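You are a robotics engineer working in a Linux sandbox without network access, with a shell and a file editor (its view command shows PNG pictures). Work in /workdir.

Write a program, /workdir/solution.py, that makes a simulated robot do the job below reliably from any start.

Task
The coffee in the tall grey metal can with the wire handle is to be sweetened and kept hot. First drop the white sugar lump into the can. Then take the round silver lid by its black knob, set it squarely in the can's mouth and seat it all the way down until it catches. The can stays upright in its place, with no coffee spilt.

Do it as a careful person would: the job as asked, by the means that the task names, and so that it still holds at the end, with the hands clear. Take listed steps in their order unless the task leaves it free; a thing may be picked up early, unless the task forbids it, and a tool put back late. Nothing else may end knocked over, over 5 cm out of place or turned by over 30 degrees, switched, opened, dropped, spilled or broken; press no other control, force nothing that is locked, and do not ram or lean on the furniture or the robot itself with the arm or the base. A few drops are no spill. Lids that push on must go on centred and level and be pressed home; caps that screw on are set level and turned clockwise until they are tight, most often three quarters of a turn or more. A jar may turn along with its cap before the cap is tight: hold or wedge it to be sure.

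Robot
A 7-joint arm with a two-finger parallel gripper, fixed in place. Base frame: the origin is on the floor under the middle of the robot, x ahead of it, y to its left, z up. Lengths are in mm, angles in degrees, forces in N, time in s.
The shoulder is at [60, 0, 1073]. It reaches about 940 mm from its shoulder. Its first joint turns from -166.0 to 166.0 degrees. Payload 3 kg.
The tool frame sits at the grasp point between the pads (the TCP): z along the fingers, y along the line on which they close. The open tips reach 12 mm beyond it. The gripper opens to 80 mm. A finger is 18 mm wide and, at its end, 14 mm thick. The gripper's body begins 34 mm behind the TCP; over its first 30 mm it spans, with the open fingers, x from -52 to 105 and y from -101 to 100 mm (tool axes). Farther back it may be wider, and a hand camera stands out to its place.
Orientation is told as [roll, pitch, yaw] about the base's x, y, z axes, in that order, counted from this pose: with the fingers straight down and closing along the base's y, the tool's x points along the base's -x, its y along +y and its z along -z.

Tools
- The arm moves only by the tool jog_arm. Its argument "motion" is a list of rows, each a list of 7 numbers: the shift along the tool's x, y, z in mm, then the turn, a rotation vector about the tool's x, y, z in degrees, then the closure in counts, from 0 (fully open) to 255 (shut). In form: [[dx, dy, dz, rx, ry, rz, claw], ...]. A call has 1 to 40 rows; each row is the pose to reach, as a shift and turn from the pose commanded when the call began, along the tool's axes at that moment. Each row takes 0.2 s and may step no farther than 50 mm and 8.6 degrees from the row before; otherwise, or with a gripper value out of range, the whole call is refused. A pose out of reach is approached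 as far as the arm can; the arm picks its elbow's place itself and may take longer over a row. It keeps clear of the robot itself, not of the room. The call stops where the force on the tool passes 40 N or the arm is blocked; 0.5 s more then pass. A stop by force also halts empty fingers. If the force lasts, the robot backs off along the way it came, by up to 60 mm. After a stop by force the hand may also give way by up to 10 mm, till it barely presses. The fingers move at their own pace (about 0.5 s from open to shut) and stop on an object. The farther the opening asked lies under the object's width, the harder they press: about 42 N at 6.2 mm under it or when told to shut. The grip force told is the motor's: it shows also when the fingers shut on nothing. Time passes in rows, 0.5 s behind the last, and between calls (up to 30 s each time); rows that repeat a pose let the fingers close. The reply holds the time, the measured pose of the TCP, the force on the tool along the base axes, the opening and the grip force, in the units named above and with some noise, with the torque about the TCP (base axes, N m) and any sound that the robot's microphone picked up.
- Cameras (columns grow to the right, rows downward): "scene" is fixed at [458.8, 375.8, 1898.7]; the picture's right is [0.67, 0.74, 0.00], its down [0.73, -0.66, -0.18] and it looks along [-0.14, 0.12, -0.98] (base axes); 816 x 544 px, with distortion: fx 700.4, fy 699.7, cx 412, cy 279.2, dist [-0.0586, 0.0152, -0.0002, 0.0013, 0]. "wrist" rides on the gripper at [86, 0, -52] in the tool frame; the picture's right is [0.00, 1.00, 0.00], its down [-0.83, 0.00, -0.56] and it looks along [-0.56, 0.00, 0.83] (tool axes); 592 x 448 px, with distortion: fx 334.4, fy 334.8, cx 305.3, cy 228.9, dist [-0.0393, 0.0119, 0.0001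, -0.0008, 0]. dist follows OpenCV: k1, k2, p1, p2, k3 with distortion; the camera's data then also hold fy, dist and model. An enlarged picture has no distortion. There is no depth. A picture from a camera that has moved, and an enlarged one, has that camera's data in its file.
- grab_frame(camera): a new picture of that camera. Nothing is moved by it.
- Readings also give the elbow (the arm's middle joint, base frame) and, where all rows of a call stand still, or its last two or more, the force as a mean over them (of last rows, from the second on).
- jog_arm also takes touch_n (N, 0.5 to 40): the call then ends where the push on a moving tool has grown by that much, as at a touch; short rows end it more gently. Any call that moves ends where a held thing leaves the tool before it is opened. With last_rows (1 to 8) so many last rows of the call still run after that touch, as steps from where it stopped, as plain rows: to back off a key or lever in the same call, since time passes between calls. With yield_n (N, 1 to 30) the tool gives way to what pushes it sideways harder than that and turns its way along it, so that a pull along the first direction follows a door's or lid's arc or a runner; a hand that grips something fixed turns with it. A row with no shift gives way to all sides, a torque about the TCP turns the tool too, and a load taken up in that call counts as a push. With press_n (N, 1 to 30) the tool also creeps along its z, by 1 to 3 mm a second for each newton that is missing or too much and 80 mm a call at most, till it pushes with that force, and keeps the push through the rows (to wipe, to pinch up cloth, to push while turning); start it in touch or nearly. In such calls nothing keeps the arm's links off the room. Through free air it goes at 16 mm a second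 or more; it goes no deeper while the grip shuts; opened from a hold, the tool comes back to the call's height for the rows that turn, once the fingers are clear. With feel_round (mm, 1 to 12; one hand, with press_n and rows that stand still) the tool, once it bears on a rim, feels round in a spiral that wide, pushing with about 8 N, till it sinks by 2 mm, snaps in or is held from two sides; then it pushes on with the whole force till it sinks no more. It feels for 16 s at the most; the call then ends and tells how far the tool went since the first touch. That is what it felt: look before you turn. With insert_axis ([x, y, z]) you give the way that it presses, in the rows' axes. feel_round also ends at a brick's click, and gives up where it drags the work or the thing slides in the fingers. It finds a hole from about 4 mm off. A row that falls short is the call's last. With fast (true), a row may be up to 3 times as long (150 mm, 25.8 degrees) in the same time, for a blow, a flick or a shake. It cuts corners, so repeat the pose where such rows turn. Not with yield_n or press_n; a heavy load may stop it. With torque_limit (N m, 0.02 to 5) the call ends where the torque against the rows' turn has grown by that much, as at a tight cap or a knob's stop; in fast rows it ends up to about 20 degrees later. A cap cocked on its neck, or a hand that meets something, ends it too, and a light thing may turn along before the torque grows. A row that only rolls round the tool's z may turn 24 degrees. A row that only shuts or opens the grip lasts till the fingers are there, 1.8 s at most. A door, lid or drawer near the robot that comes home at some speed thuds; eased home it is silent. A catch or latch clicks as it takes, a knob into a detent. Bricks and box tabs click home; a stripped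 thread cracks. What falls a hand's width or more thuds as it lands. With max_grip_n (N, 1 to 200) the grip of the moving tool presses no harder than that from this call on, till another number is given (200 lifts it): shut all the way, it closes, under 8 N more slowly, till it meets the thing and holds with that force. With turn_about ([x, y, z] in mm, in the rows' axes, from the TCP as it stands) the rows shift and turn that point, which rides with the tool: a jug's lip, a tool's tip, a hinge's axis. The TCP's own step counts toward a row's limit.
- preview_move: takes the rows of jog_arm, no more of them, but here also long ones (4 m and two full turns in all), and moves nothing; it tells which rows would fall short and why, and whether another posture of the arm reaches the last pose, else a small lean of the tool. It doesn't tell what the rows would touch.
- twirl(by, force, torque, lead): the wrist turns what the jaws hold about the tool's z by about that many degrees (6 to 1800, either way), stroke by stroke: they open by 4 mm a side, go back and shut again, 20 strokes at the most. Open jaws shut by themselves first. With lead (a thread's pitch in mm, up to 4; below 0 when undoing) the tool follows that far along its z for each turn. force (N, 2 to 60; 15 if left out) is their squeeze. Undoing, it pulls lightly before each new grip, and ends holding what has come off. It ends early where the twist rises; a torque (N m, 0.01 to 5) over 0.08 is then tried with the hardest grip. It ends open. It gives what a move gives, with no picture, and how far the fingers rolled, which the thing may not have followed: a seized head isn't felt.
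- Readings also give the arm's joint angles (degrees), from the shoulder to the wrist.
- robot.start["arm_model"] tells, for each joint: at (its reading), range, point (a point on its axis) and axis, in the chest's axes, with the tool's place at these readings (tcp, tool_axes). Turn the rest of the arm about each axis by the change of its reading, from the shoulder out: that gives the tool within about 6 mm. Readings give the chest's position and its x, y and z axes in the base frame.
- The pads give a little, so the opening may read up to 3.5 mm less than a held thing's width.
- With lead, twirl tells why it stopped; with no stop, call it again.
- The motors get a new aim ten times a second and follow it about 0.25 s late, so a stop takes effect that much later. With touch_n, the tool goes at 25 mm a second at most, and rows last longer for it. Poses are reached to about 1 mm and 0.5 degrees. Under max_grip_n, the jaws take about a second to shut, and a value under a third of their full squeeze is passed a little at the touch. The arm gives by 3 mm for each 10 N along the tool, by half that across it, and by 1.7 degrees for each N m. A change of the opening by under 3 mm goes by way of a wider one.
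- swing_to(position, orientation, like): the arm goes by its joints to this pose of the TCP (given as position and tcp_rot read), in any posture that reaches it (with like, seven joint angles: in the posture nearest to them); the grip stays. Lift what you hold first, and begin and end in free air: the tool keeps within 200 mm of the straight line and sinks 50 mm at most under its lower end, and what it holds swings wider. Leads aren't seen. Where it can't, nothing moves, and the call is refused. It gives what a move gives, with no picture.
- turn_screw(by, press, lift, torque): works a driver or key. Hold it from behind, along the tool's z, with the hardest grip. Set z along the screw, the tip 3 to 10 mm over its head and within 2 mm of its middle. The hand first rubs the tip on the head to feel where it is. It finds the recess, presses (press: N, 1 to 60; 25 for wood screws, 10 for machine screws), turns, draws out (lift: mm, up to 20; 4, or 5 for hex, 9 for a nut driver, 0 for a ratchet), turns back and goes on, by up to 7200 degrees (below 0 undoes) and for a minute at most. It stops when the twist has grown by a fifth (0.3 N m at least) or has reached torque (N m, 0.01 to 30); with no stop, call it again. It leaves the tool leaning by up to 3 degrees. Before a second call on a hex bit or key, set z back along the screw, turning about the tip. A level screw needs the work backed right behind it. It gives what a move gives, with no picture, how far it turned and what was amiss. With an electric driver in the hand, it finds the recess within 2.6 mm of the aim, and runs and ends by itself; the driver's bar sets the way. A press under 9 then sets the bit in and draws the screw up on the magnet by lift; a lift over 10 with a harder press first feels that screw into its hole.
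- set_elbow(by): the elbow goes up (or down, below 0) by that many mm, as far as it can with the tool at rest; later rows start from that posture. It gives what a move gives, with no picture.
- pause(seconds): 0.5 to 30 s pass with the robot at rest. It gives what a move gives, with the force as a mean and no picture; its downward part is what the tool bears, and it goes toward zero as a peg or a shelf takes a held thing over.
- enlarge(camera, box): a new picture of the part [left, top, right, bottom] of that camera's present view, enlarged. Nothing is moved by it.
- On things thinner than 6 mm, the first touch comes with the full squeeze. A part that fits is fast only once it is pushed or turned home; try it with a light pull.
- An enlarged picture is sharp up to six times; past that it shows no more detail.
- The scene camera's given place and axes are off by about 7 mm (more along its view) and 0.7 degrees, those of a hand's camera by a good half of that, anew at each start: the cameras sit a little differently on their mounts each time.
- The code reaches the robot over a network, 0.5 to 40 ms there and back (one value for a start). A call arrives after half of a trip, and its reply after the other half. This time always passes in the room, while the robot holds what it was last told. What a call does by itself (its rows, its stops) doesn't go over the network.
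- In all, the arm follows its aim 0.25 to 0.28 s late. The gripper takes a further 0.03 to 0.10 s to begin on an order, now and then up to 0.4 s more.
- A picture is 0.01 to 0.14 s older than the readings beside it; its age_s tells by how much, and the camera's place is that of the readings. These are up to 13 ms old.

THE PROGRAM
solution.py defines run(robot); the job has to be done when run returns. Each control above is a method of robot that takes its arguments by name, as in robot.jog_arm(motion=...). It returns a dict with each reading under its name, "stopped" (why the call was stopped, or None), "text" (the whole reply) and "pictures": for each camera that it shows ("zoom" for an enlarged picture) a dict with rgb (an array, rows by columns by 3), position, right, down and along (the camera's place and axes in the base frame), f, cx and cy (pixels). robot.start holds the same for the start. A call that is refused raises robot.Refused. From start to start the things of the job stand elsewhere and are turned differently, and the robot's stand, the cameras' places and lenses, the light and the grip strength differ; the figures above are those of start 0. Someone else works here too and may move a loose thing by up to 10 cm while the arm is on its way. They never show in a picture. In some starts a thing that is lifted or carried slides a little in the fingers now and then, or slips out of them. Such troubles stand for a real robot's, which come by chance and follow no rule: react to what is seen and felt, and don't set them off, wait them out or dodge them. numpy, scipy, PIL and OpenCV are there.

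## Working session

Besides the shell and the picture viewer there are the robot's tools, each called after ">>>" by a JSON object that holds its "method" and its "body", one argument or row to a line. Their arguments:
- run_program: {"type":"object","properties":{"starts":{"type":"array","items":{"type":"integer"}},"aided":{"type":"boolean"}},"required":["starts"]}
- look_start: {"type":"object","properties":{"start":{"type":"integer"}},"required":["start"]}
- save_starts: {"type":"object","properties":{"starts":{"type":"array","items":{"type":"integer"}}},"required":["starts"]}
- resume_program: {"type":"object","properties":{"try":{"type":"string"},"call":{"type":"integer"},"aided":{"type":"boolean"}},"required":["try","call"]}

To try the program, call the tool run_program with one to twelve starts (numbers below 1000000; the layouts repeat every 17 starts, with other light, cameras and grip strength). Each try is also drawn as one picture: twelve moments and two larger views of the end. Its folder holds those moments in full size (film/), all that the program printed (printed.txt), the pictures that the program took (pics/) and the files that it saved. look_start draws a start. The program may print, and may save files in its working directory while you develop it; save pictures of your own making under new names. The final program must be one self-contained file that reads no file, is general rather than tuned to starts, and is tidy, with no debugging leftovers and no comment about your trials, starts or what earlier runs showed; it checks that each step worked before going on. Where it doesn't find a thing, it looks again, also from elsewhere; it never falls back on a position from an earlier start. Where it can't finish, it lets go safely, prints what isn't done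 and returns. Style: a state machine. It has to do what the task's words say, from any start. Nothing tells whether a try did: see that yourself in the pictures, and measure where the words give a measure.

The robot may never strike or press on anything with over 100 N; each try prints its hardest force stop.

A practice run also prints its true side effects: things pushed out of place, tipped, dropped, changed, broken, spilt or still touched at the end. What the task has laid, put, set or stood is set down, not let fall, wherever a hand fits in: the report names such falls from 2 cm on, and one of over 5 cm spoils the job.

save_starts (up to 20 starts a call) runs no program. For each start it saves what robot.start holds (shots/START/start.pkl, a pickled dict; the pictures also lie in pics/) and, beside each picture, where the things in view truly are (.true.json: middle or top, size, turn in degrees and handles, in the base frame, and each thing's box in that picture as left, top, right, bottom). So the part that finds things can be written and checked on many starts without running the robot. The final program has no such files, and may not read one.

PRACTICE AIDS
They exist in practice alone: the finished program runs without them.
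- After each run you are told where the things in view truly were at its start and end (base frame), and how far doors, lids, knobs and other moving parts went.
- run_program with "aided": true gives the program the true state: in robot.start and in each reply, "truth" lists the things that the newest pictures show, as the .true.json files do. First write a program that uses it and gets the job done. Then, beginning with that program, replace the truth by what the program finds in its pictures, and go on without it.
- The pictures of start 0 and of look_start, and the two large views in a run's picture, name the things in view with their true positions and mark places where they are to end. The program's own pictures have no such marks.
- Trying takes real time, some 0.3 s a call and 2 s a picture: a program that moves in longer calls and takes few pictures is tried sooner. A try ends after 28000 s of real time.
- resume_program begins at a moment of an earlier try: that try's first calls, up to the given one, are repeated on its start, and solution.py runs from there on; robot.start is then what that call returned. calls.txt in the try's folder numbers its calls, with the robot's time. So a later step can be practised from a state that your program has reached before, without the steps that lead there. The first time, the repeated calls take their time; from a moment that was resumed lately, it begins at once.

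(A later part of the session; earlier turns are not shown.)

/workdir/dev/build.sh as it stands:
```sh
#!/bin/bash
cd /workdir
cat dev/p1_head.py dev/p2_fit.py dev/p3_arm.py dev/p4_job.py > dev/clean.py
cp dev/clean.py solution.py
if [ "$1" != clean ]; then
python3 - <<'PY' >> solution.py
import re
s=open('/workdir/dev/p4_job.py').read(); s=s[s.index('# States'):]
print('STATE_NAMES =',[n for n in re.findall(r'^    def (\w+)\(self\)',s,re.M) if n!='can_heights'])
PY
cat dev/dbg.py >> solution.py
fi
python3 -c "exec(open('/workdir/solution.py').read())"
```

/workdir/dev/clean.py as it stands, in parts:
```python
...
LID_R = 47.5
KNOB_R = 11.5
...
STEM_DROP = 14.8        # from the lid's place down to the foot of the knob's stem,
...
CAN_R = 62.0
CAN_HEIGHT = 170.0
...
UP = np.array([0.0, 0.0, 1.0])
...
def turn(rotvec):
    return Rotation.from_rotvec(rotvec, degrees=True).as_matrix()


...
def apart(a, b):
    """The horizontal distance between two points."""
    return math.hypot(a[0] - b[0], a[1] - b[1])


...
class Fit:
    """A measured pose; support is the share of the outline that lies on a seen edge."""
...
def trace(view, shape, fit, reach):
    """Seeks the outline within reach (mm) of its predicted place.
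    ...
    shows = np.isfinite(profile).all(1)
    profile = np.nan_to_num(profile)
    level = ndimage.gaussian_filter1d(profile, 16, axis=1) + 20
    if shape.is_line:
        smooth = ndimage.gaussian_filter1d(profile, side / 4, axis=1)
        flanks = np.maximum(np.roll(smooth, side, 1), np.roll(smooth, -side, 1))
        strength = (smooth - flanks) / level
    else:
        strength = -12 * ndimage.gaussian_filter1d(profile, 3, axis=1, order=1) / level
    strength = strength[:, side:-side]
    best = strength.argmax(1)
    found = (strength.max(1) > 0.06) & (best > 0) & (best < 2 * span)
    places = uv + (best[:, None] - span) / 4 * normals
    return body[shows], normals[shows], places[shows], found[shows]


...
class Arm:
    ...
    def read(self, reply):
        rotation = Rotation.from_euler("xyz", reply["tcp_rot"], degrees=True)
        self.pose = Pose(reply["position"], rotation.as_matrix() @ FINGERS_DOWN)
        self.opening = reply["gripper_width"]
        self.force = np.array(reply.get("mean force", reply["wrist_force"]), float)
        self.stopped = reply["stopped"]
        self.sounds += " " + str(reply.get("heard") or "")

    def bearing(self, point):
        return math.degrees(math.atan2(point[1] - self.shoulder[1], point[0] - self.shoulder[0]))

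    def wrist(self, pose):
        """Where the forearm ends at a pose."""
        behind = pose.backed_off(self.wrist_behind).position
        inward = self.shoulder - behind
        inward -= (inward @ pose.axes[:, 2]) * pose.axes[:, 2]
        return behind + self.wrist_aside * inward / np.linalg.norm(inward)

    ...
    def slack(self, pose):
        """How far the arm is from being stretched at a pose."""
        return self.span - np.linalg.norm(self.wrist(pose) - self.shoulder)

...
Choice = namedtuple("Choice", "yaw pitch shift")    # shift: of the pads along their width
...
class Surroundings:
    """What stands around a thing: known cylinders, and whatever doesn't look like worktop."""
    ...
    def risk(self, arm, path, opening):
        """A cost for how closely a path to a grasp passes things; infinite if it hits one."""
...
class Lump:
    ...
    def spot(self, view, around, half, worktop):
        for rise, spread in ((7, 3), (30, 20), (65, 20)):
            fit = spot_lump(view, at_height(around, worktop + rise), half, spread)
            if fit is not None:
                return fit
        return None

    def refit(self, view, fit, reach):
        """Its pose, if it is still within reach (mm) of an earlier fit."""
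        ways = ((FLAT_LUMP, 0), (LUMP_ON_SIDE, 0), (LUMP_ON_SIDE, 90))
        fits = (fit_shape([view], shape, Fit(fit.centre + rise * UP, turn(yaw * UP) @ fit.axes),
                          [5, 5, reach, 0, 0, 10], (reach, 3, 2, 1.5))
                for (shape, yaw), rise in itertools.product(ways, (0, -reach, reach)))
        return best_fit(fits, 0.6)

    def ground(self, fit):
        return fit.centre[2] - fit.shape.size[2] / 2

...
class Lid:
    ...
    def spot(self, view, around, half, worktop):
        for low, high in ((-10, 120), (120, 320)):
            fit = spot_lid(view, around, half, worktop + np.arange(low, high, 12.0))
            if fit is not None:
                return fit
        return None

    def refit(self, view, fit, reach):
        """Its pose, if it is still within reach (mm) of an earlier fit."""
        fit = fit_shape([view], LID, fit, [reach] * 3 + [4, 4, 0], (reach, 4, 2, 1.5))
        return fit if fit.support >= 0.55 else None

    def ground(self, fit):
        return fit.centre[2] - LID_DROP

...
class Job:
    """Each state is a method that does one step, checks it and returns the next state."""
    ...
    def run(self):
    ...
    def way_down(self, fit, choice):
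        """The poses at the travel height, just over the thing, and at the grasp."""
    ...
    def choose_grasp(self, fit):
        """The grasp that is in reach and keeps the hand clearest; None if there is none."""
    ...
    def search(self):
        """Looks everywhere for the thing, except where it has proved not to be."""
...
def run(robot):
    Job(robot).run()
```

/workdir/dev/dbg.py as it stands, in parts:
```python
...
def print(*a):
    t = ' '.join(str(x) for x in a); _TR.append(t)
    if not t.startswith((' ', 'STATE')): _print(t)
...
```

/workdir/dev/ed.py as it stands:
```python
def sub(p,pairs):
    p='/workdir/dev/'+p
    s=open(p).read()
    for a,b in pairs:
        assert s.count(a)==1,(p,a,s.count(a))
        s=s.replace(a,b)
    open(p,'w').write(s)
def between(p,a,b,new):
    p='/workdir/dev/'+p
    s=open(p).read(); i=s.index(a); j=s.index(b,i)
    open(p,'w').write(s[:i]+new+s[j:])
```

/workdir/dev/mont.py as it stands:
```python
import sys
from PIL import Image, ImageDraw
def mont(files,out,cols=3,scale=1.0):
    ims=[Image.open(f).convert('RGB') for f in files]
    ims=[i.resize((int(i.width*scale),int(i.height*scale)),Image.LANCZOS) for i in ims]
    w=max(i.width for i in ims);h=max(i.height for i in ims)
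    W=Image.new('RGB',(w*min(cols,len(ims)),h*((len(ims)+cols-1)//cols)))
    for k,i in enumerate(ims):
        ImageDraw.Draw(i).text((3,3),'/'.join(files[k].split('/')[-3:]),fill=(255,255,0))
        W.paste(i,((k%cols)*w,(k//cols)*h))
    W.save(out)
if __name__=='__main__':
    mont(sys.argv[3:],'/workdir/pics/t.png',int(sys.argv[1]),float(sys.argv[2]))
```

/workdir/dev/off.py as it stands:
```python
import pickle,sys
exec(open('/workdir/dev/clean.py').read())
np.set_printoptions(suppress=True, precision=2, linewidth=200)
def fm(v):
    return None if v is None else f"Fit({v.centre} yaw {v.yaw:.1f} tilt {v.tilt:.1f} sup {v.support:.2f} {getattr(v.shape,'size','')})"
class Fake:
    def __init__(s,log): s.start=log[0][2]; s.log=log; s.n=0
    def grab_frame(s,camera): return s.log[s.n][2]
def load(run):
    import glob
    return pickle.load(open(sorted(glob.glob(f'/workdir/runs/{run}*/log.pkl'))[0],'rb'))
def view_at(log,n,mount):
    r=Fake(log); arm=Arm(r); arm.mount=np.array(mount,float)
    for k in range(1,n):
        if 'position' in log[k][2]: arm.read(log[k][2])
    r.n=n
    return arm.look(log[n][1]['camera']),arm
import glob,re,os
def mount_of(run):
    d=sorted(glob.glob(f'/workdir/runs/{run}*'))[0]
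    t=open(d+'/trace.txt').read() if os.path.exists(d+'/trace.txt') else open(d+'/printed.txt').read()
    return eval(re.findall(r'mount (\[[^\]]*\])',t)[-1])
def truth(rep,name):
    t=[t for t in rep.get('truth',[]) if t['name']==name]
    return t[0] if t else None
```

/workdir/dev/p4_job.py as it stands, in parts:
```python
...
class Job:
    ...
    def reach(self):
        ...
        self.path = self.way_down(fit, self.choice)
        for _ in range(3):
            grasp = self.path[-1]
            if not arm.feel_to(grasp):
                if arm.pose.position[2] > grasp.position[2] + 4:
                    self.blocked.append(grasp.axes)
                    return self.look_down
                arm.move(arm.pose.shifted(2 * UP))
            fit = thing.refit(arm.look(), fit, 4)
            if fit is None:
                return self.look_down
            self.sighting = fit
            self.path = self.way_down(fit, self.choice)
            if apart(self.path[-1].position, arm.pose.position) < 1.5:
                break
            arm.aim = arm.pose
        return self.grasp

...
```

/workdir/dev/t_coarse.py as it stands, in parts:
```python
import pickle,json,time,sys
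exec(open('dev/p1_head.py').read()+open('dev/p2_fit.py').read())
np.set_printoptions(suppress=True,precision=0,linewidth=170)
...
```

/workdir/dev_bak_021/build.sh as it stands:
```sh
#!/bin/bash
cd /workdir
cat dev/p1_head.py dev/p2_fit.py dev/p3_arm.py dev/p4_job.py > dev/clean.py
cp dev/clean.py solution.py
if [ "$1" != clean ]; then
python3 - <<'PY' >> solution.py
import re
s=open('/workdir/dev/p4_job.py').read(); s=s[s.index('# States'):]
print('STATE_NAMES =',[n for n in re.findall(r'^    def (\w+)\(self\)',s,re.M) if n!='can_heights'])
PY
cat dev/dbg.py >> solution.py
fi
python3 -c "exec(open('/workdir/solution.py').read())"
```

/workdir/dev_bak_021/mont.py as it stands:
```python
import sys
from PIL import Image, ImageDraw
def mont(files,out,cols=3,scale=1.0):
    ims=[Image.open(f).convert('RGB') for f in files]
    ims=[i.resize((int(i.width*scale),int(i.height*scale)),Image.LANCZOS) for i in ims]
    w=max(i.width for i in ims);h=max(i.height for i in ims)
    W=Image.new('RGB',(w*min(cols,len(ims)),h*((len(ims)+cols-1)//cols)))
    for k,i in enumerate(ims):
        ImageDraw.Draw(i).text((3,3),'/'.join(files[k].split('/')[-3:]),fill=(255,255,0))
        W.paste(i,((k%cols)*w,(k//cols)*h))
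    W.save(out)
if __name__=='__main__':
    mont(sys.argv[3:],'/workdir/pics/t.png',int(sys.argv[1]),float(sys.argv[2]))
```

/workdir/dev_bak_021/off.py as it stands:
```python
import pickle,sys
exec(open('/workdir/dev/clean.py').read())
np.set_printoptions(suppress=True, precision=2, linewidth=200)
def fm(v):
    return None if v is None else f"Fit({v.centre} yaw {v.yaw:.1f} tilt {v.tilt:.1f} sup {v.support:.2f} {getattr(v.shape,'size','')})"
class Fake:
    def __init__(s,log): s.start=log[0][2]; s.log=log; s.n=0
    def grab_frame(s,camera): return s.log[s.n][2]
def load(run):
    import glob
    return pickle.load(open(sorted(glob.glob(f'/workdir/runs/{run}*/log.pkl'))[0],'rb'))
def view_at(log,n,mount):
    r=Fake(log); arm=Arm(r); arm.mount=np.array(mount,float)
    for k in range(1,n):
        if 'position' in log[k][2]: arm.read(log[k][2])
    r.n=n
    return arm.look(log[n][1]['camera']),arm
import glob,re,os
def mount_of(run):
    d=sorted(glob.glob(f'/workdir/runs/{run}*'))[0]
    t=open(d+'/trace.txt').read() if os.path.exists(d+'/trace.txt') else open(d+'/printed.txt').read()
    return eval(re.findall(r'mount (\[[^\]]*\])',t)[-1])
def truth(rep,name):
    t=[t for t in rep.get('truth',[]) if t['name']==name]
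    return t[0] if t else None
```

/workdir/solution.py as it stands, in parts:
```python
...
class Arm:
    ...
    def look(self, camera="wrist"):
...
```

View /workdir/pics/refit3039.png

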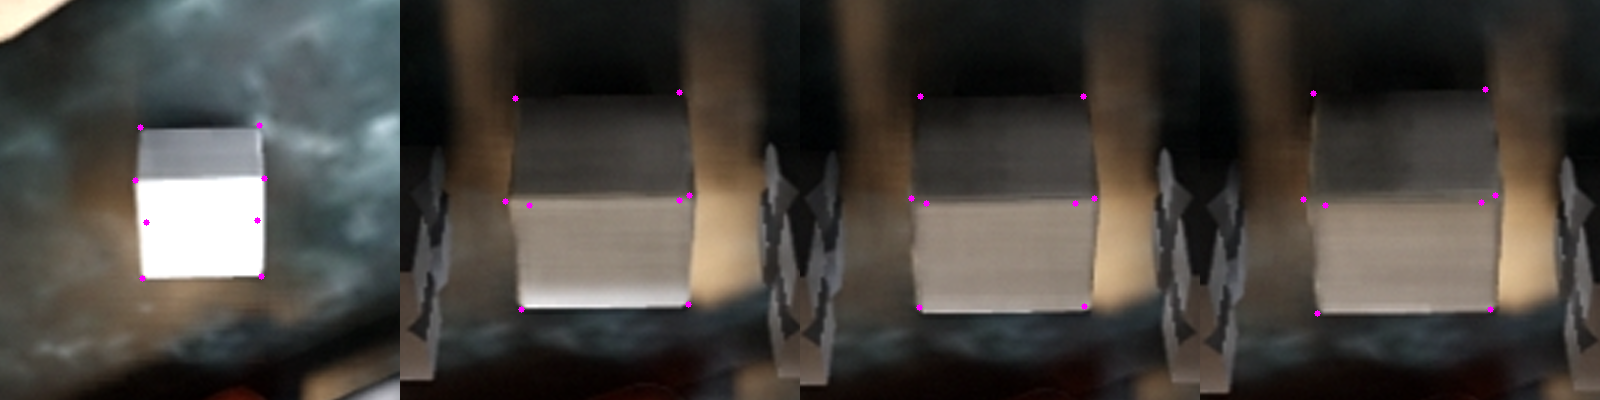

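```bash
cd /workdir && cp dev/clean.py dev/before_polarity.py && python3 - <<'PY'
import sys; sys.path.insert(0,'dev')
from ed import sub
sub('p2_fit.py',[
("""        strength = -12 * ndimage.gaussian_filter1d(profile, 3, axis=1, order=1) / level
""","""        strength = -12 * ndimage.gaussian_filter1d(profile, 3, axis=1, order=1) / level
    if isinstance(shape, Block) and pixel < 0.5 and reach <= 3:
        # So close, the hand shades it, and the ground beside it may be the brighter.
        strength = np.maximum(strength, -0.6 * strength)
"""),
])
PY
cat dev/p1_head.py dev/p2_fit.py dev/p3_arm.py dev/p4_job.py > dev/clean.py
cat > dev/t15.py <<'PY'
exec(open('/workdir/dev/off.py').read())
exec(open(sys.argv[1]).read())
import json
cv2.setNumThreads(1)
T={s%17:[t for t in json.load(open(f'/workdir/shots/{s}/pics/000_scene.true.json'))['things'] if t['name']=='sugar lump'][0] for s in range(17)}
out=[]
for d in sorted(sum((glob.glob(f'/workdir/runs/{p}*') for p in ('017','022','023','024','028','030','036','037')),[])):
    if not os.path.exists(d+'/log.pkl'): continue
    L=open(d+'/trace.txt').read().split('\n'); log=pickle.load(open(d+'/log.pkl','rb')); run=d.split('/')[-1]
    mount=eval(re.findall(r'mount (\[[^\]]*\])','\n'.join(L))[-1]); true=np.array(T[int(run.split('start')[1])%17]['centre'])
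    prev=None; reach=8
    for a,b in zip(L,L[1:]):
        if b.startswith('STATE grasp'): break
        k=re.match(r"    (spot_lump|refit) -> Fit\(\[([^\]]*)\] yaw (\S+)",b)
        if not k: continue
        if k[1]=='spot_lump': prev=Fit(np.array(k[2].split(),float),turn(float(k[3])*UP)); reach=8; continue
        v,arm=view_at(log,int(re.match(r"  #(\d+)",a)[1]),mount)
        f=Lump().refit(v,prev,reach)
        out.append((run,reach,*( (f.support,apart(f.centre,true),f.centre[2]-true[2]) if f else (0,np.nan,np.nan))))
        prev=f or prev; reach=4
for reach in (8,4):
    a=np.array([o[2:] for o in out if o[1]==reach]); print(sys.argv[1],reach,len(a),'support',np.sort(a[:,0])[:6],'xy err',np.nanpercentile(a[:,1],[50,90,100]),'z err',np.nanpercentile(a[:,2],[0,10,50,90,100]))
print([np.round(o[2:],2).tolist() for o in out if o[0]=='036_start3039'])
PY
export OMP_NUM_THREADS=1 OPENBLAS_NUM_THREADS=1; (python3 dev/t15.py dev/before_polarity.py > /tmp/a.txt 2>&1 &) ; python3 dev/t15.py dev/clean.py; sleep 8; cat /tmp/a.txt
```

```text
dev/clean.py 8 54 support [0.86 0.95 0.97 0.97 0.97 0.97] xy err [1.09 1.86 2.31] z err [-1.88 -1.08 -0.42  0.95  2.7 ]
dev/clean.py 4 83 support [0.78 0.8  0.81 0.82 0.82 0.85] xy err [2.36 3.45 4.09] z err [-1.4  -0.85 -0.25  0.92  1.4 ]
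[[1.0, 1.87, -0.89], [0.94, 2.98, -0.68], [0.86, 3.47, -0.96], [0.89, 2.4, -0.35]]
dev/before_polarity.py 8 54 support [0.86 0.97 0.97 0.97 0.97 0.97] xy err [1.09 1.86 2.31] z err [-1.88 -1.08 -0.42  0.95  2.7 ]
dev/before_polarity.py 4 83 support [0.6  0.62 0.64 0.66 0.67 0.67] xy err [2.28 3.84 6.95] z err [-3.42 -1.06 -0.36  0.91  1.4 ]
[[1.0, 1.87, -0.89], [0.64, 3.64, -1.19], [0.87, 6.04, -3.42], [0.74, 4.03, -1.6]]
```

```bash
cd /workdir && python3 - <<'PY'
import sys; sys.path.insert(0,'dev')
from ed import sub
sub('p4_job.py',[
("""            fit = thing.refit(arm.look(), fit, 4)
            if fit is None:
                return self.look_down
""","""            fit = thing.refit(arm.look(), fit, 4)
            if fit is None:
                # If it keeps showing from above but not in the hand's shadow, feel for it.
                return self.look_down if self.repeats < 2 else self.grasp
"""),
])
PY
dev/build.sh clean && awk 'length>100' solution.py; cp solution.py dev/final_038.py
```

```text
(no output)
```

>>> {"method": "run_program", "body": {
  "starts": [50000,50001,50002,50003,50004,50005,50006,50007,50008,50009,50010,50011]
}}

```text
start 50000: the program ran to its end; ended at 92 s after 47 calls; force stops 0; side effects: none; picture: runs/038_start50000/film.png
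truly, at the start (base frame, mm): sugar lump middle [276.0, 564.0, 857.0], turned 84.0 degrees; milk can middle [523.0, 512.0, 997.0], turned -135.0 degrees
truly, at the end (base frame, mm): milk can middle [523.0, 512.0, 997.0], turned -135.0 degrees; milk can lid middle [523.0, 512.0, 1098.0], turned -147.0 degrees; milk can bail middle [590.0, 445.0, 1048.0], turned to -100.0 degrees (shut -100.0, open 0.0); medium ring knob middle [519.0, 335.0, 876.0], turned to 0.0 degrees (shut 0.0, open 170.0)
truly, parts that move: milk can bail turns from -100 (shut) to 0 (open) degrees: -100 at the start, -100 to -100 on the way, -100 at the end; medium ring knob turns from 0 (shut) to 170 (open) degrees: 0 at the start, 0 to 0 on the way, 0 at the end; large ring knob turns from 0 (shut) to 170 (open) degrees: 0 at the start, 0 to 0 on the way, 0 at the end; wok ring knob turns from 0 (shut) to 170 (open) degrees: 0 at the start, 0 to 0 on the way, 0 at the end; simmer ring knob turns from 0 (shut) to 170 (open) degrees: 0 at the start, 0 to 0 on the way, 0 at the end; lighter button slides from 0 (shut) to 4 (open) mm: -0 at the start, -0 to -0 on the way, -0 at the end; crockery cupboard right drawer slides from 0 (shut) to 359 (open) mm: 0 at the start, 0 to 0 on the way, 0 at the end
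Done: the sugar is in the coffee and the lid has caught.

start 50001: the program ran to its end; ended at 91 s after 50 calls; force stops 0; side effects: none; picture: runs/038_start50001/film.png
truly, at the start (base frame, mm): sugar lump middle [458.0, 631.0, 857.0], turned 97.0 degrees; milk can middle [523.0, 441.0, 997.0], turned -135.0 degrees
truly, at the end (base frame, mm): milk can middle [523.0, 441.0, 997.0], turned -135.0 degrees; milk can lid middle [523.0, 441.0, 1098.0], turned -151.0 degrees; milk can bail middle [590.0, 374.0, 1048.0], turned to -100.0 degrees (shut -100.0, open 0.0); medium ring knob middle [519.0, 264.0, 876.0], turned to 0.0 degrees (shut 0.0, open 170.0)
truly, parts that move: milk can bail turns from -100 (shut) to 0 (open) degrees: -100 at the start, -100 to -100 on the way, -100 at the end; medium ring knob turns from 0 (shut) to 170 (open) degrees: 0 at the start, 0 to 0 on the way, 0 at the end; large ring knob turns from 0 (shut) to 170 (open) degrees: 0 at the start, 0 to 0 on the way, 0 at the end; wok ring knob turns from 0 (shut) to 170 (open) degrees: 0 at the start, 0 to 0 on the way, 0 at the end; flask pump slides from 0 (shut) to 22 (open) mm: -0 at the start, -0 to -0 on the way, -0 at the end; lighter button slides from 0 (shut) to 4 (open) mm: -0 at the start, -0 to -0 on the way, -0 at the end; crockery cupboard right drawer slides from 0 (shut) to 359 (open) mm: 0 at the start, 0 to 0 on the way, 0 at the end
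The sugar lump slipped out of the fingers.
Done: the sugar is in the coffee and the lid has caught.

start 50002: the program ran to its end; ended at 95 s after 51 calls; force stops 0; side effects: none; picture: runs/038_start50002/film.png
truly, at the start (base frame, mm): sugar lump middle [314.0, 506.0, 857.0], turned -140.0 degrees; milk can middle [523.0, 512.0, 997.0], turned -135.0 degrees
truly, at the end (base frame, mm): milk can middle [523.0, 512.0, 997.0], turned -135.0 degrees; milk can lid middle [523.0, 512.0, 1098.0], turned -141.0 degrees; milk can bail middle [590.0, 445.0, 1048.0], turned to -100.0 degrees (shut -100.0, open 0.0); medium ring knob middle [519.0, 335.0, 876.0], turned to 0.0 degrees (shut 0.0, open 170.0)
truly, parts that move: milk can bail turns from -100 (shut) to 0 (open) degrees: -100 at the start, -100 to -100 on the way, -100 at the end; medium ring knob turns from 0 (shut) to 170 (open) degrees: 0 at the start, 0 to 0 on the way, 0 at the end; large ring knob turns from 0 (shut) to 170 (open) degrees: 0 at the start, 0 to 0 on the way, 0 at the end; wok ring knob turns from 0 (shut) to 170 (open) degrees: 0 at the start, 0 to 0 on the way, 0 at the end; simmer ring knob turns from 0 (shut) to 170 (open) degrees: 0 at the start, 0 to 0 on the way, 0 at the end; lighter button slides from 0 (shut) to 4 (open) mm: -0 at the start, -0 to -0 on the way, -0 at the end; pot cupboard left door turns from 0 (shut) to 100 (open) degrees: 0 at the start, 0 to 0 on the way, 0 at the end; flask pump slides from 0 (shut) to 22 (open) mm: -0 at the start, -0 to -0 on the way, -0 at the end
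Done: the sugar is in the coffee and the lid has caught.

start 50003: the program ran to its end; ended at 93 s after 48 calls; force stops 0; side effects: none; picture: runs/038_start50003/film.png
truly, at the start (base frame, mm): sugar lump middle [405.0, 735.0, 857.0], turned 85.0 degrees; milk can middle [559.0, 477.0, 997.0], turned -135.0 degrees
truly, at the end (base frame, mm): milk can middle [558.0, 477.0, 997.0], turned -135.0 degrees; milk can lid middle [558.0, 477.0, 1098.0], turned -151.0 degrees; milk can bail middle [626.0, 410.0, 1048.0], turned to -100.0 degrees (shut -100.0, open 0.0); medium ring knob middle [554.0, 299.0, 876.0], turned to 0.0 degrees (shut 0.0, open 170.0)
truly, parts that move: milk can bail turns from -100 (shut) to 0 (open) degrees: -100 at the start, -100 to -100 on the way, -100 at the end; medium ring knob turns from 0 (shut) to 170 (open) degrees: 0 at the start, 0 to 0 on the way, 0 at the end; large ring knob turns from 0 (shut) to 170 (open) degrees: 0 at the start, 0 to 0 on the way, 0 at the end; wok ring knob turns from 0 (shut) to 170 (open) degrees: 0 at the start, 0 to 0 on the way, 0 at the end; simmer ring knob turns from 0 (shut) to 170 (open) degrees: 0 at the start, 0 to 0 on the way, 0 at the end; lighter button slides from 0 (shut) to 4 (open) mm: -0 at the start, -0 to -0 on the way, -0 at the end; flask pump slides from 0 (shut) to 22 (open) mm: -0 at the start, -0 to -0 on the way, -0 at the end
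Done: the sugar is in the coffee and the lid has caught.

start 50004: the program ran to its end; ended at 94 s after 48 calls; force stops 0; side effects: none; picture: runs/038_start50004/film.png
truly, at the start (base frame, mm): sugar lump middle [187.0, 607.0, 857.0], turned -7.0 degrees; milk can middle [488.0, 477.0, 997.0], turned -135.0 degrees; milk can bail middle [555.0, 410.0, 1048.0], turned to -100.0 degrees (shut -100.0, open 0.0)
truly, at the end (base frame, mm): milk can middle [488.0, 477.0, 997.0], turned -135.0 degrees; milk can lid middle [488.0, 477.0, 1098.0], turned -162.0 degrees; milk can bail middle [555.0, 410.0, 1048.0], turned to -100.0 degrees (shut -100.0, open 0.0); medium ring knob middle [484.0, 299.0, 876.0], turned to 0.0 degrees (shut 0.0, open 170.0)
truly, parts that move: milk can bail turns from -100 (shut) to 0 (open) degrees: -100 at the start, -100 to -100 on the way, -100 at the end; medium ring knob turns from 0 (shut) to 170 (open) degrees: 0 at the start, 0 to 0 on the way, 0 at the end; large ring knob turns from 0 (shut) to 170 (open) degrees: 0 at the start, 0 to 0 on the way, 0 at the end; wok ring knob turns from 0 (shut) to 170 (open) degrees: 0 at the start, 0 to 0 on the way, 0 at the end; simmer ring knob turns from 0 (shut) to 170 (open) degrees: 0 at the start, 0 to 0 on the way, 0 at the end; lighter button slides from 0 (shut) to 4 (open) mm: -0 at the start, -0 to -0 on the way, -0 at the end; crockery cupboard right drawer slides from 0 (shut) to 359 (open) mm: 0 at the start, 0 to 0 on the way, 0 at the end
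Done: the sugar is in the coffee and the lid has caught.

start 50005: the program ran to its end; ended at 96 s after 51 calls; force stops 0; side effects: none; picture: runs/038_start50005/film.png
truly, at the start (base frame, mm): sugar lump middle [331.0, 734.0, 857.0], turned 175.0 degrees; milk can middle [488.0, 477.0, 997.0], turned -135.0 degrees; milk can bail middle [555.0, 410.0, 1048.0], turned to -100.0 degrees (shut -100.0, open 0.0)
truly, at the end (base frame, mm): milk can middle [488.0, 477.0, 997.0], turned -135.0 degrees; milk can lid middle [488.0, 477.0, 1098.0], turned -160.0 degrees; milk can bail middle [555.0, 410.0, 1048.0], turned to -100.0 degrees (shut -100.0, open 0.0); medium ring knob middle [484.0, 300.0, 876.0], turned to 0.0 degrees (shut 0.0, open 170.0)
truly, parts that move: milk can bail turns from -100 (shut) to 0 (open) degrees: -100 at the start, -100 to -100 on the way, -100 at the end; medium ring knob turns from 0 (shut) to 170 (open) degrees: 0 at the start, 0 to 0 on the way, 0 at the end; large ring knob turns from 0 (shut) to 170 (open) degrees: 0 at the start, 0 to 0 on the way, 0 at the end; wok ring knob turns from 0 (shut) to 170 (open) degrees: 0 at the start, 0 to 0 on the way, 0 at the end; simmer ring knob turns from 0 (shut) to 170 (open) degrees: 0 at the start, 0 to 0 on the way, 0 at the end; lighter button slides from 0 (shut) to 4 (open) mm: -0 at the start, -0 to -0 on the way, -0 at the end; crockery cupboard right drawer slides from 0 (shut) to 359 (open) mm: 0 at the start, 0 to 0 on the way, 0 at the end
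Done: the sugar is in the coffee and the lid has caught.

start 50006: the program ran to its end; ended at 100 s after 53 calls; force stops 0; side effects: none; picture: runs/038_start50006/film.png
truly, at the start (base frame, mm): sugar lump middle [543.0, 246.0, 857.0], turned -35.0 degrees; milk can middle [682.0, -8.0, 997.0], turned 180.0 degrees
truly, at the end (base frame, mm): milk can middle [682.0, -8.0, 997.0], turned 180.0 degrees; milk can lid middle [682.0, -8.0, 1098.0], turned 149.0 degrees; milk can bail middle [682.0, -103.0, 1048.0], turned to -100.0 degrees (shut -100.0, open 0.0); medium ring knob middle [554.0, -130.0, 876.0], turned to 0.0 degrees (shut 0.0, open 170.0)
truly, parts that move: milk can bail turns from -100 (shut) to 0 (open) degrees: -100 at the start, -100 to -100 on the way, -100 at the end; medium ring knob turns from 0 (shut) to 170 (open) degrees: 0 at the start, 0 to 0 on the way, 0 at the end; large ring knob turns from 0 (shut) to 170 (open) degrees: 0 at the start, 0 to 0 on the way, 0 at the end; lighter button slides from 0 (shut) to 4 (open) mm: -0 at the start, -0 to -0 on the way, -0 at the end; wok ring knob turns from 0 (shut) to 170 (open) degrees: 0 at the start, 0 to 0 on the way, 0 at the end; press ram slides from 0 (shut) to 93 (open) mm: 0 at the start, 0 to 0 on the way, 0 at the end; crockery cupboard right drawer slides from 0 (shut) to 359 (open) mm: 0 at the start, 0 to 0 on the way, 0 at the end; flask pump slides from 0 (shut) to 22 (open) mm: -0 at the start, -0 to -0 on the way, -0 at the end
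Done: the sugar is in the coffee and the lid has caught.

start 50007: the program ran to its end; ended at 97 s after 49 calls; force stops 0; side effects: none; picture: runs/038_start50007/film.png
truly, at the start (base frame, mm): sugar lump middle [419.0, 544.0, 857.0], turned 74.0 degrees; milk can middle [488.0, 406.0, 997.0], turned -135.0 degrees
truly, at the end (base frame, mm): milk can middle [488.0, 406.0, 997.0], turned -135.0 degrees; milk can lid middle [488.0, 406.0, 1098.0], turned -151.0 degrees; milk can bail middle [555.0, 339.0, 1048.0], turned to -100.0 degrees (shut -100.0, open 0.0); medium ring knob middle [484.0, 229.0, 876.0], turned to 0.0 degrees (shut 0.0, open 170.0)
truly, parts that move: milk can bail turns from -100 (shut) to 0 (open) degrees: -100 at the start, -100 to -100 on the way, -100 at the end; medium ring knob turns from 0 (shut) to 170 (open) degrees: 0 at the start, 0 to 0 on the way, 0 at the end; large ring knob turns from 0 (shut) to 170 (open) degrees: 0 at the start, 0 to 0 on the way, 0 at the end; wok ring knob turns from 0 (shut) to 170 (open) degrees: 0 at the start, 0 to 0 on the way, 0 at the end; lighter button slides from 0 (shut) to 4 (open) mm: -0 at the start, -0 to -0 on the way, -0 at the end; crockery cupboard right drawer slides from 0 (shut) to 359 (open) mm: 0 at the start, 0 to 0 on the way, 0 at the end
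Done: the sugar is in the coffee and the lid has caught.

start 50008: the program ran to its end; ended at 96 s after 50 calls; force stops 0; side effects: none; picture: runs/038_start50008/film.png
truly, at the start (base frame, mm): sugar lump middle [347.0, 480.0, 857.0], turned -151.0 degrees; milk can middle [523.0, 441.0, 997.0], turned -135.0 degrees
truly, at the end (base frame, mm): milk can middle [523.0, 442.0, 997.0], turned -135.0 degrees; milk can lid middle [523.0, 442.0, 1098.0], turned -151.0 degrees; milk can bail middle [590.0, 374.0, 1048.0], turned to -100.0 degrees (shut -100.0, open 0.0); medium ring knob middle [519.0, 264.0, 876.0], turned to 0.0 degrees (shut 0.0, open 170.0)
truly, parts that move: milk can bail turns from -100 (shut) to 0 (open) degrees: -100 at the start, -100 to -100 on the way, -100 at the end; medium ring knob turns from 0 (shut) to 170 (open) degrees: 0 at the start, 0 to 0 on the way, 0 at the end; large ring knob turns from 0 (shut) to 170 (open) degrees: 0 at the start, 0 to 0 on the way, 0 at the end; wok ring knob turns from 0 (shut) to 170 (open) degrees: 0 at the start, 0 to 0 on the way, 0 at the end; lighter button slides from 0 (shut) to 4 (open) mm: -0 at the start, -0 to -0 on the way, -0 at the end; simmer ring knob turns from 0 (shut) to 170 (open) degrees: 0 at the start, 0 to 0 on the way, 0 at the end; flask pump slides from 0 (shut) to 22 (open) mm: -0 at the start, -0 to -0 on the way, -0 at the end
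Done: the sugar is in the coffee and the lid has caught.

start 50009: the program ran to its end; ended at 95 s after 49 calls; force stops 0; side effects: none; picture: runs/038_start50009/film.png
truly, at the start (base frame, mm): sugar lump middle [155.0, 619.0, 857.0], turned -58.0 degrees; milk can middle [452.0, 441.0, 997.0], turned -135.0 degrees; milk can bail middle [519.0, 374.0, 1048.0], turned to -100.0 degrees (shut -100.0, open 0.0)
truly, at the end (base frame, mm): milk can middle [452.0, 441.0, 997.0], turned -135.0 degrees; milk can lid middle [452.0, 441.0, 1098.0], turned -159.0 degrees; milk can bail middle [519.0, 374.0, 1048.0], turned to -100.0 degrees (shut -100.0, open 0.0); medium ring knob middle [448.0, 264.0, 876.0], turned to 0.0 degrees (shut 0.0, open 170.0)
truly, parts that move: milk can bail turns from -100 (shut) to 0 (open) degrees: -100 at the start, -100 to -100 on the way, -100 at the end; medium ring knob turns from 0 (shut) to 170 (open) degrees: 0 at the start, 0 to 0 on the way, 0 at the end; large ring knob turns from 0 (shut) to 170 (open) degrees: 0 at the start, 0 to 0 on the way, 0 at the end; wok ring knob turns from 0 (shut) to 170 (open) degrees: 0 at the start, 0 to 0 on the way, 0 at the end; simmer ring knob turns from 0 (shut) to 170 (open) degrees: 0 at the start, 0 to 0 on the way, 0 at the end; lighter button slides from 0 (shut) to 4 (open) mm: -0 at the start, -0 to -0 on the way, -0 at the end; flask pump slides from 0 (shut) to 22 (open) mm: -0 at the start, -0 to -0 on the way, -0 at the end; crockery cupboard right drawer slides from 0 (shut) to 359 (open) mm: 0 at the start, 0 to 0 on the way, 0 at the end
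Done: the sugar is in the coffee and the lid has caught.

start 50010: the program ran to its end; ended at 94 s after 48 calls; force stops 0; side effects: none; picture: runs/038_start50010/film.png
truly, at the start (base frame, mm): sugar lump middle [217.0, 730.0, 857.0], turned 19.0 degrees; milk can middle [453.0, 512.0, 997.0], turned -135.0 degrees; milk can bail middle [520.0, 445.0, 1048.0], turned to -100.0 degrees (shut -100.0, open 0.0)
truly, at the end (base frame, mm): milk can middle [453.0, 512.0, 997.0], turned -135.0 degrees; milk can lid middle [453.0, 512.0, 1098.0], turned -154.0 degrees; milk can bail middle [520.0, 445.0, 1048.0], turned to -100.0 degrees (shut -100.0, open 0.0); medium ring knob middle [448.0, 335.0, 876.0], turned to 0.0 degrees (shut 0.0, open 170.0)
truly, parts that move: milk can bail turns from -100 (shut) to 0 (open) degrees: -100 at the start, -100 to -100 on the way, -100 at the end; medium ring knob turns from 0 (shut) to 170 (open) degrees: 0 at the start, 0 to 0 on the way, 0 at the end; large ring knob turns from 0 (shut) to 170 (open) degrees: 0 at the start, 0 to 0 on the way, 0 at the end; wok ring knob turns from 0 (shut) to 170 (open) degrees: 0 at the start, 0 to 0 on the way, 0 at the end; simmer ring knob turns from 0 (shut) to 170 (open) degrees: 0 at the start, 0 to 0 on the way, 0 at the end; lighter button slides from 0 (shut) to 4 (open) mm: -0 at the start, -0 to -0 on the way, -0 at the end; flask pump slides from 0 (shut) to 22 (open) mm: -0 at the start, -0 to -0 on the way, -0 at the end; crockery cupboard right drawer slides from 0 (shut) to 359 (open) mm: 0 at the start, 0 to 0 on the way, 0 at the end
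Done: the sugar is in the coffee and the lid has caught.

start 50011: the program ran to its end; ended at 98 s after 52 calls; force stops 0; side effects: none; picture: runs/038_start50011/film.png
truly, at the start (base frame, mm): sugar lump middle [288.0, 616.0, 857.0], turned 81.0 degrees; milk can middle [559.0, 477.0, 997.0], turned -135.0 degrees
truly, at the end (base frame, mm): milk can middle [559.0, 477.0, 997.0], turned -135.0 degrees; milk can lid middle [559.0, 477.0, 1098.0], turned -151.0 degrees; milk can bail middle [626.0, 410.0, 1048.0], turned to -100.0 degrees (shut -100.0, open 0.0); medium ring knob middle [554.0, 299.0, 876.0], turned to 0.0 degrees (shut 0.0, open 170.0)
truly, parts that move: milk can bail turns from -100 (shut) to 0 (open) degrees: -100 at the start, -100 to -100 on the way, -100 at the end; medium ring knob turns from 0 (shut) to 170 (open) degrees: 0 at the start, 0 to 0 on the way, 0 at the end; large ring knob turns from 0 (shut) to 170 (open) degrees: 0 at the start, 0 to 0 on the way, 0 at the end; wok ring knob turns from 0 (shut) to 170 (open) degrees: 0 at the start, 0 to 0 on the way, 0 at the end; simmer ring knob turns from 0 (shut) to 170 (open) degrees: 0 at the start, 0 to 0 on the way, 0 at the end; lighter button slides from 0 (shut) to 4 (open) mm: -0 at the start, -0 to -0 on the way, -0 at the end; press ram slides from 0 (shut) to 93 (open) mm: 0 at the start, 0 to 0 on the way, 0 at the end; flask pump slides from 0 (shut) to 22 (open) mm: -0 at the start, -0 to -0 on the way, -0 at the end
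Done: the sugar is in the coffee and the lid has caught.
```

```bash
cd /workdir && awk '{printf "%s:%s:%s ", $1,$2,substr($4,1,1)}' runs/038_start50001/calls.txt; echo; python3 - <<'PY'
import glob,sys
sys.path.insert(0,'/workdir/dev')
from mont import mont
mont(sorted(glob.glob('/workdir/runs/038_start50001/pics/*wrist.png'))[5:],'/workdir/pics/w50001.png',4,0.65)
PY
```

```text
1:6.9:j 2:6.9:g 3:9.4:j 4:9.4:g 5:12.0:j 6:12.0:g 7:15.8:j 8:15.8:g 9:18.1:j 10:18.1:g 11:19.8:j 12:30.3:j 13:30.4:g 14:34.5:j 15:34.5:g 16:36.4:j 17:36.5:g 18:38.3:j 19:41.0:j 20:43.0:j 21:43.0:g 22:44.6:j 23:46.3:j 24:47.4:j 25:48.7:j 26:50.9:j 27:50.9:g 28:52.6:j 29:62.9:j 30:63.0:g 31:66.7:j 32:66.7:g 33:67.9:j 34:70.4:j 35:72.6:j 36:72.6:g 37:74.5:j 38:75.7:j 39:76.8:j 40:76.8:g 41:78.2:j 42:78.2:g 43:80.2:j 44:83.1:j 45:85.3:j 46:86.4:j 47:87.8:j 48:88.9:j 49:88.9:g 50:91.3:j 
```

View /workdir/runs/038_start50001/film.png

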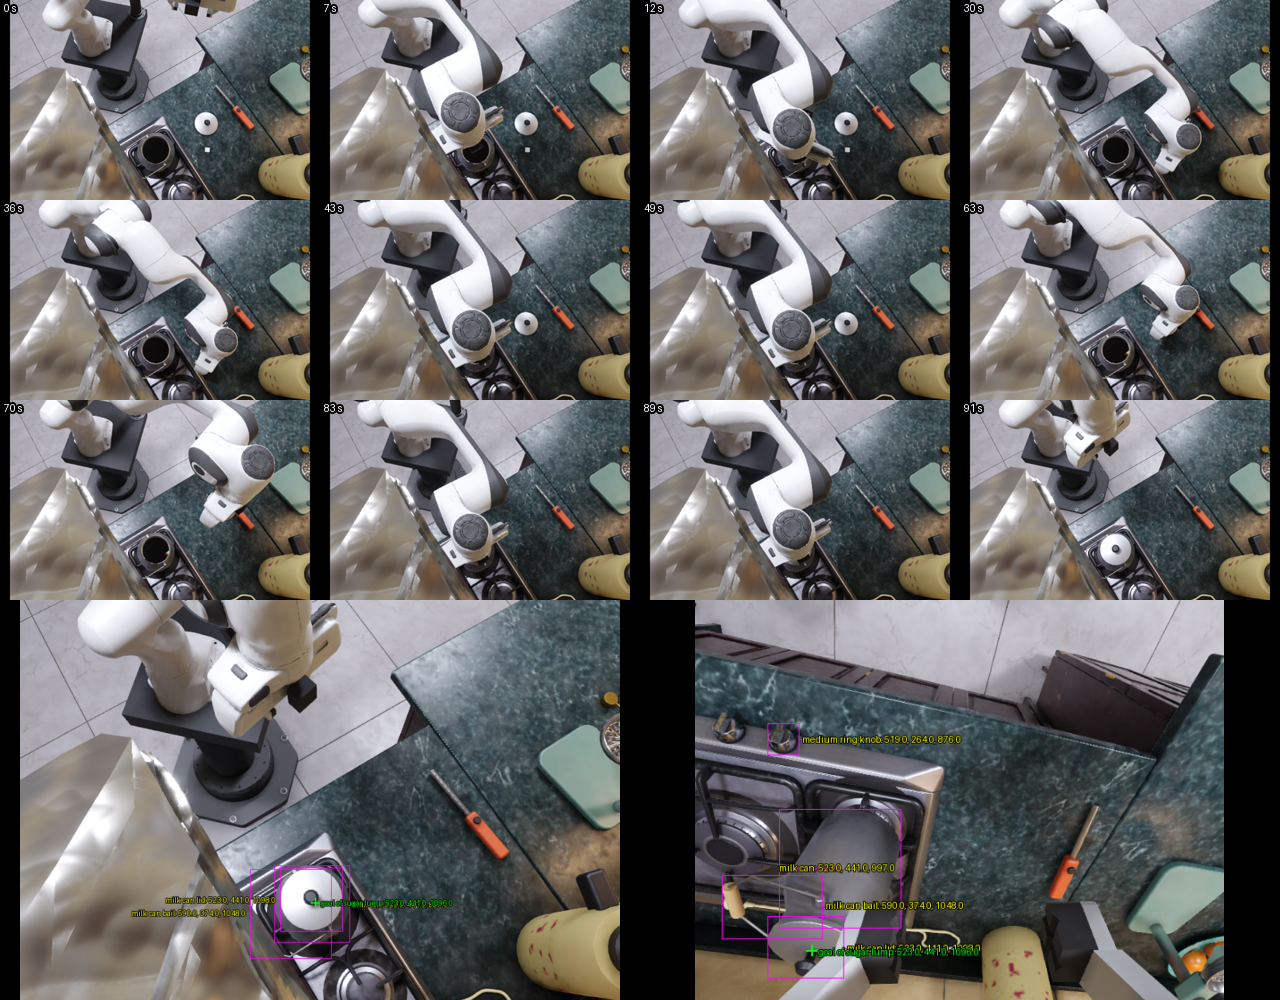

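View /workdir/pics/w50001.png

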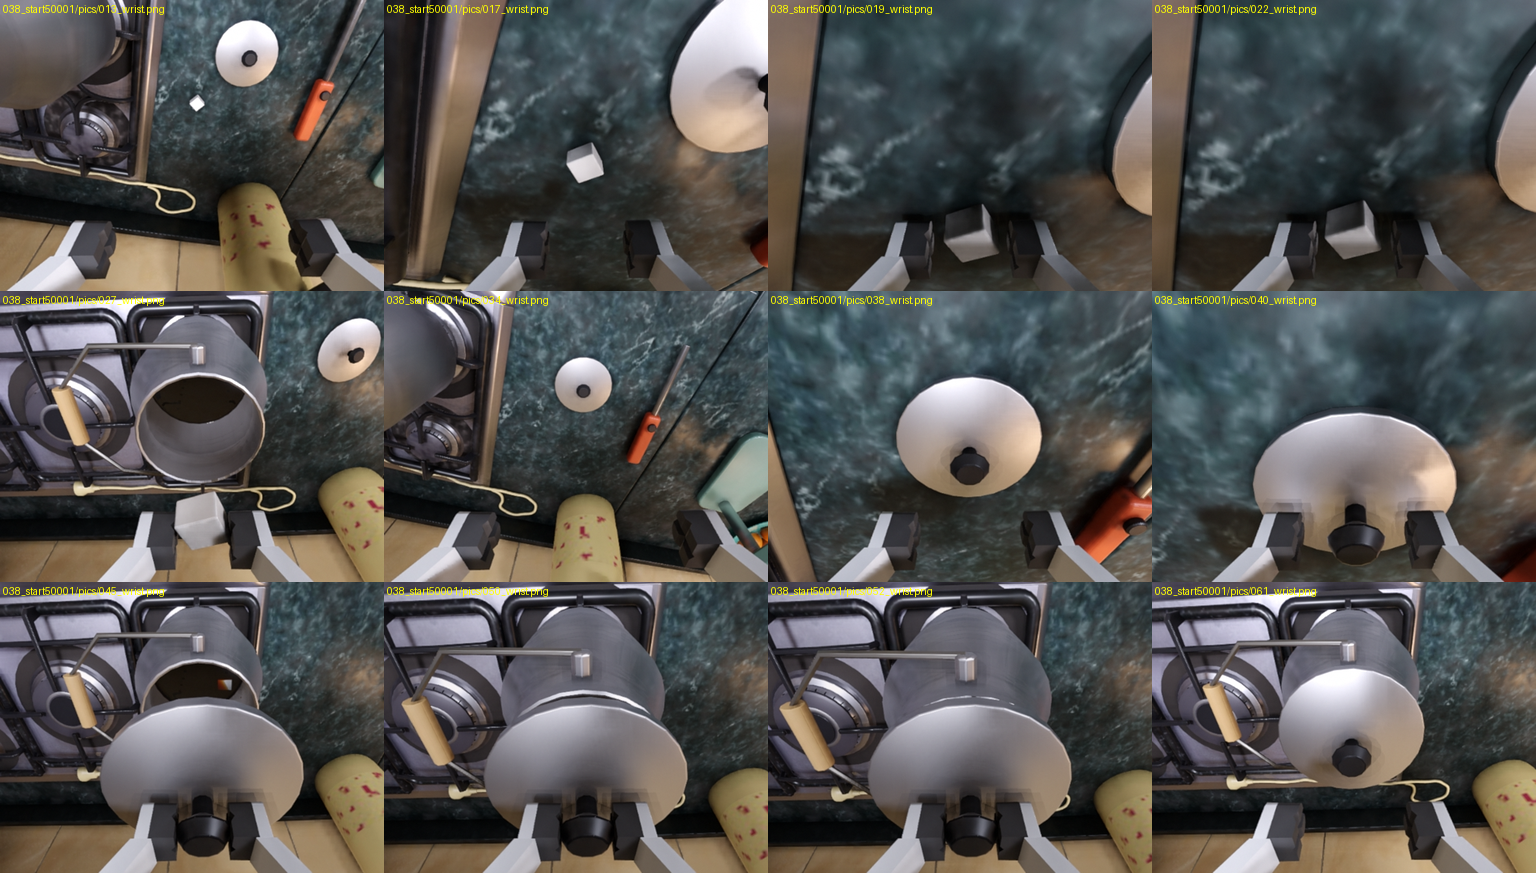

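```bash
cd /workdir && for d in runs/02[1-8]_* runs/03[067]_*; do [ -f $d/trace.txt ] || continue; python3 - $d <<'PY'
import sys,re
d=sys.argv[1]; t=open(d+'/trace.txt').read()
m=re.findall(r"spot_lump -> Fit\(\[[^\]]*\] yaw (\S+)[^\n]*\n    choose_grasp -> Choice\(yaw=(?:np.float64\()?([-\d.]+)\)?, pitch=(\d+), shift=(-?\d+)",t)
w=re.findall(r"'max_grip_n': 15.0\}.* w=(\S+) g=(\S+)",t)
o=[(round((float(b)-float(a)+45)%90-45),p,s) for a,b,p,s in m]
if any(x[0] or x[2]!='0' for x in o): print(d,'layout',int(d.split('start')[1])%17,o,w)
PY
done
cat > dev/t16.py <<'PY'
exec(open('/workdir/dev/off.py').read())
run=sys.argv[1]; d=glob.glob(f'/workdir/runs/{run}')[0]; t=open(d+'/trace.txt').read(); log=pickle.load(open(d+'/log.pkl','rb'))
n=int(re.search(r"STATE look_down sugar.*?#(\d+) grab_frame",t,re.S)[1]); v,arm=view_at(log,n,mount_of(run))
j=Job(Fake(log)); j.arm=arm; j.overview=v
m=re.search(r"STATE reach sugar lump worktop (\S+) can \[([^\]]*)\]",t); j.worktop=float(m[1]); j.can=np.array(m[2].split(),float)
j.places[j.lid]=np.array(re.findall(r"spot_lid -> Fit\(\[([^\]]*)\]",t[:m.start()])[-1].split(),float)
p=np.array(re.findall(r"spot_lump -> Fit\(\[([^\]]*)\]",t[:m.start()])[-1].split(),float)
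fit=j.spot(v,p,170); print(fm(fit),'bearing',arm.bearing(fit.centre),j.choose_grasp(fit))
thing=j.lump; lid=j.places[j.lid]
cyl=[(j.can,CAN_R+2),(j.can-CAN_HEIGHT*UP,CAN_R+28),(lid-STEM_DROP*UP,LID_R),(lid+6*UP,KNOB_R)]
near=Surroundings(v,fit.centre,thing.radius,thing.ground(fit),cyl)
for side in range(0,360,90):
  for skew in (0,-12,12,-24,24):
    yaw=fit.yaw+side+skew; swing=(yaw-arm.bearing(fit.centre)+180)%360-180
    if abs(swing)>125: continue
    row=[]
    for pitch in (0,6,12,18,25):
        path=j.way_down(fit,Choice(yaw,pitch,0)); row.append(f"{near.risk(arm,path,thing.opening):5.0f}/{min(arm.slack(q) for q in path):3.0f}")
    print(f"swing {swing:5.0f} skew {skew:4d}",*row)
PY
python3 dev/t16.py 037_start4
```

```text
runs/021_start0 layout 0 [(0, '0', '0'), (-12, '0', '0')] [('17.8', '12.2'), ('17.6', '12.7')]
runs/021_start4 layout 4 [(-24, '0', '0'), (0, '6', '0')] [('17.6', '12.7'), ('17.6', '12.5')]
runs/022_start10 layout 10 [(-12, '6', '0')] [('17.6', '14.3')]
runs/022_start4 layout 4 [(-24, '0', '0')] [('23.1', '12.7')]
runs/024_start1007 layout 4 [(-24, '0', '0')] [('23.0', '14.0')]
runs/025_start10 layout 10 [(-12, '6', '0'), (-12, '6', '-5')] [('17.6', '13.6')]
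runs/025_start4 layout 4 [(-24, '0', '0'), (-24, '0', '0')] [('22.6', '12.5')]
runs/027_start4 layout 4 [(-24, '0', '0'), (-24, '0', '0')] [('17.4', '12.5')]
runs/037_start4 layout 4 [(-24, '0', '0')] [('22.9', '12.4')]
Fit([457.17 629.01 859.26] yaw 6.0 tilt 0.0 sup 1.00 [18. 18. 14.]) bearing 57.72044016709258 Choice(yaw=71.982037197235, pitch=0, shift=0)
swing   -52 skew    0    41/ 16    35/ 20   inf/ 37   inf/ 55   inf/ 75
swing   -64 skew  -12    28/ 16    15/ 18   inf/ 27   inf/ 39   inf/ 53
swing   -40 skew   12    20/ 16    18/ 24   inf/ 46    38/ 68   inf/ 93
swing   -76 skew  -24     0/ 16     0/ 16     0/ 16     6/ 22   inf/ 30
swing   -28 skew   24    37/ 16    38/ 27    38/ 53   inf/ 78   inf/107
swing    38 skew    0   inf/ 16   inf/ 24   inf/ 45   inf/ 65   inf/ 87
swing    26 skew  -12    27/ 16   inf/ 28   inf/ 52   inf/ 75   inf/101
swing    50 skew   12    41/ 16   inf/ 20   inf/ 36   inf/ 51   inf/ 68
swing    14 skew  -24     1/ 16     1/ 30    32/ 57    66/ 83   inf/112
swing    62 skew   24   inf/ 16   inf/ 15   inf/ 26   inf/ 36   inf/ 47
swing   116 skew  -12    29/ 16   inf/ 18   inf/ 16   inf/ 17   inf/  2
swing   104 skew  -24     1/ 16     6/ 16   inf/ 16   inf/ 18   inf/ 18
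swing  -118 skew   24     0/ 16     0/ 17     2/ 18    10/ 15    28/ -0
```

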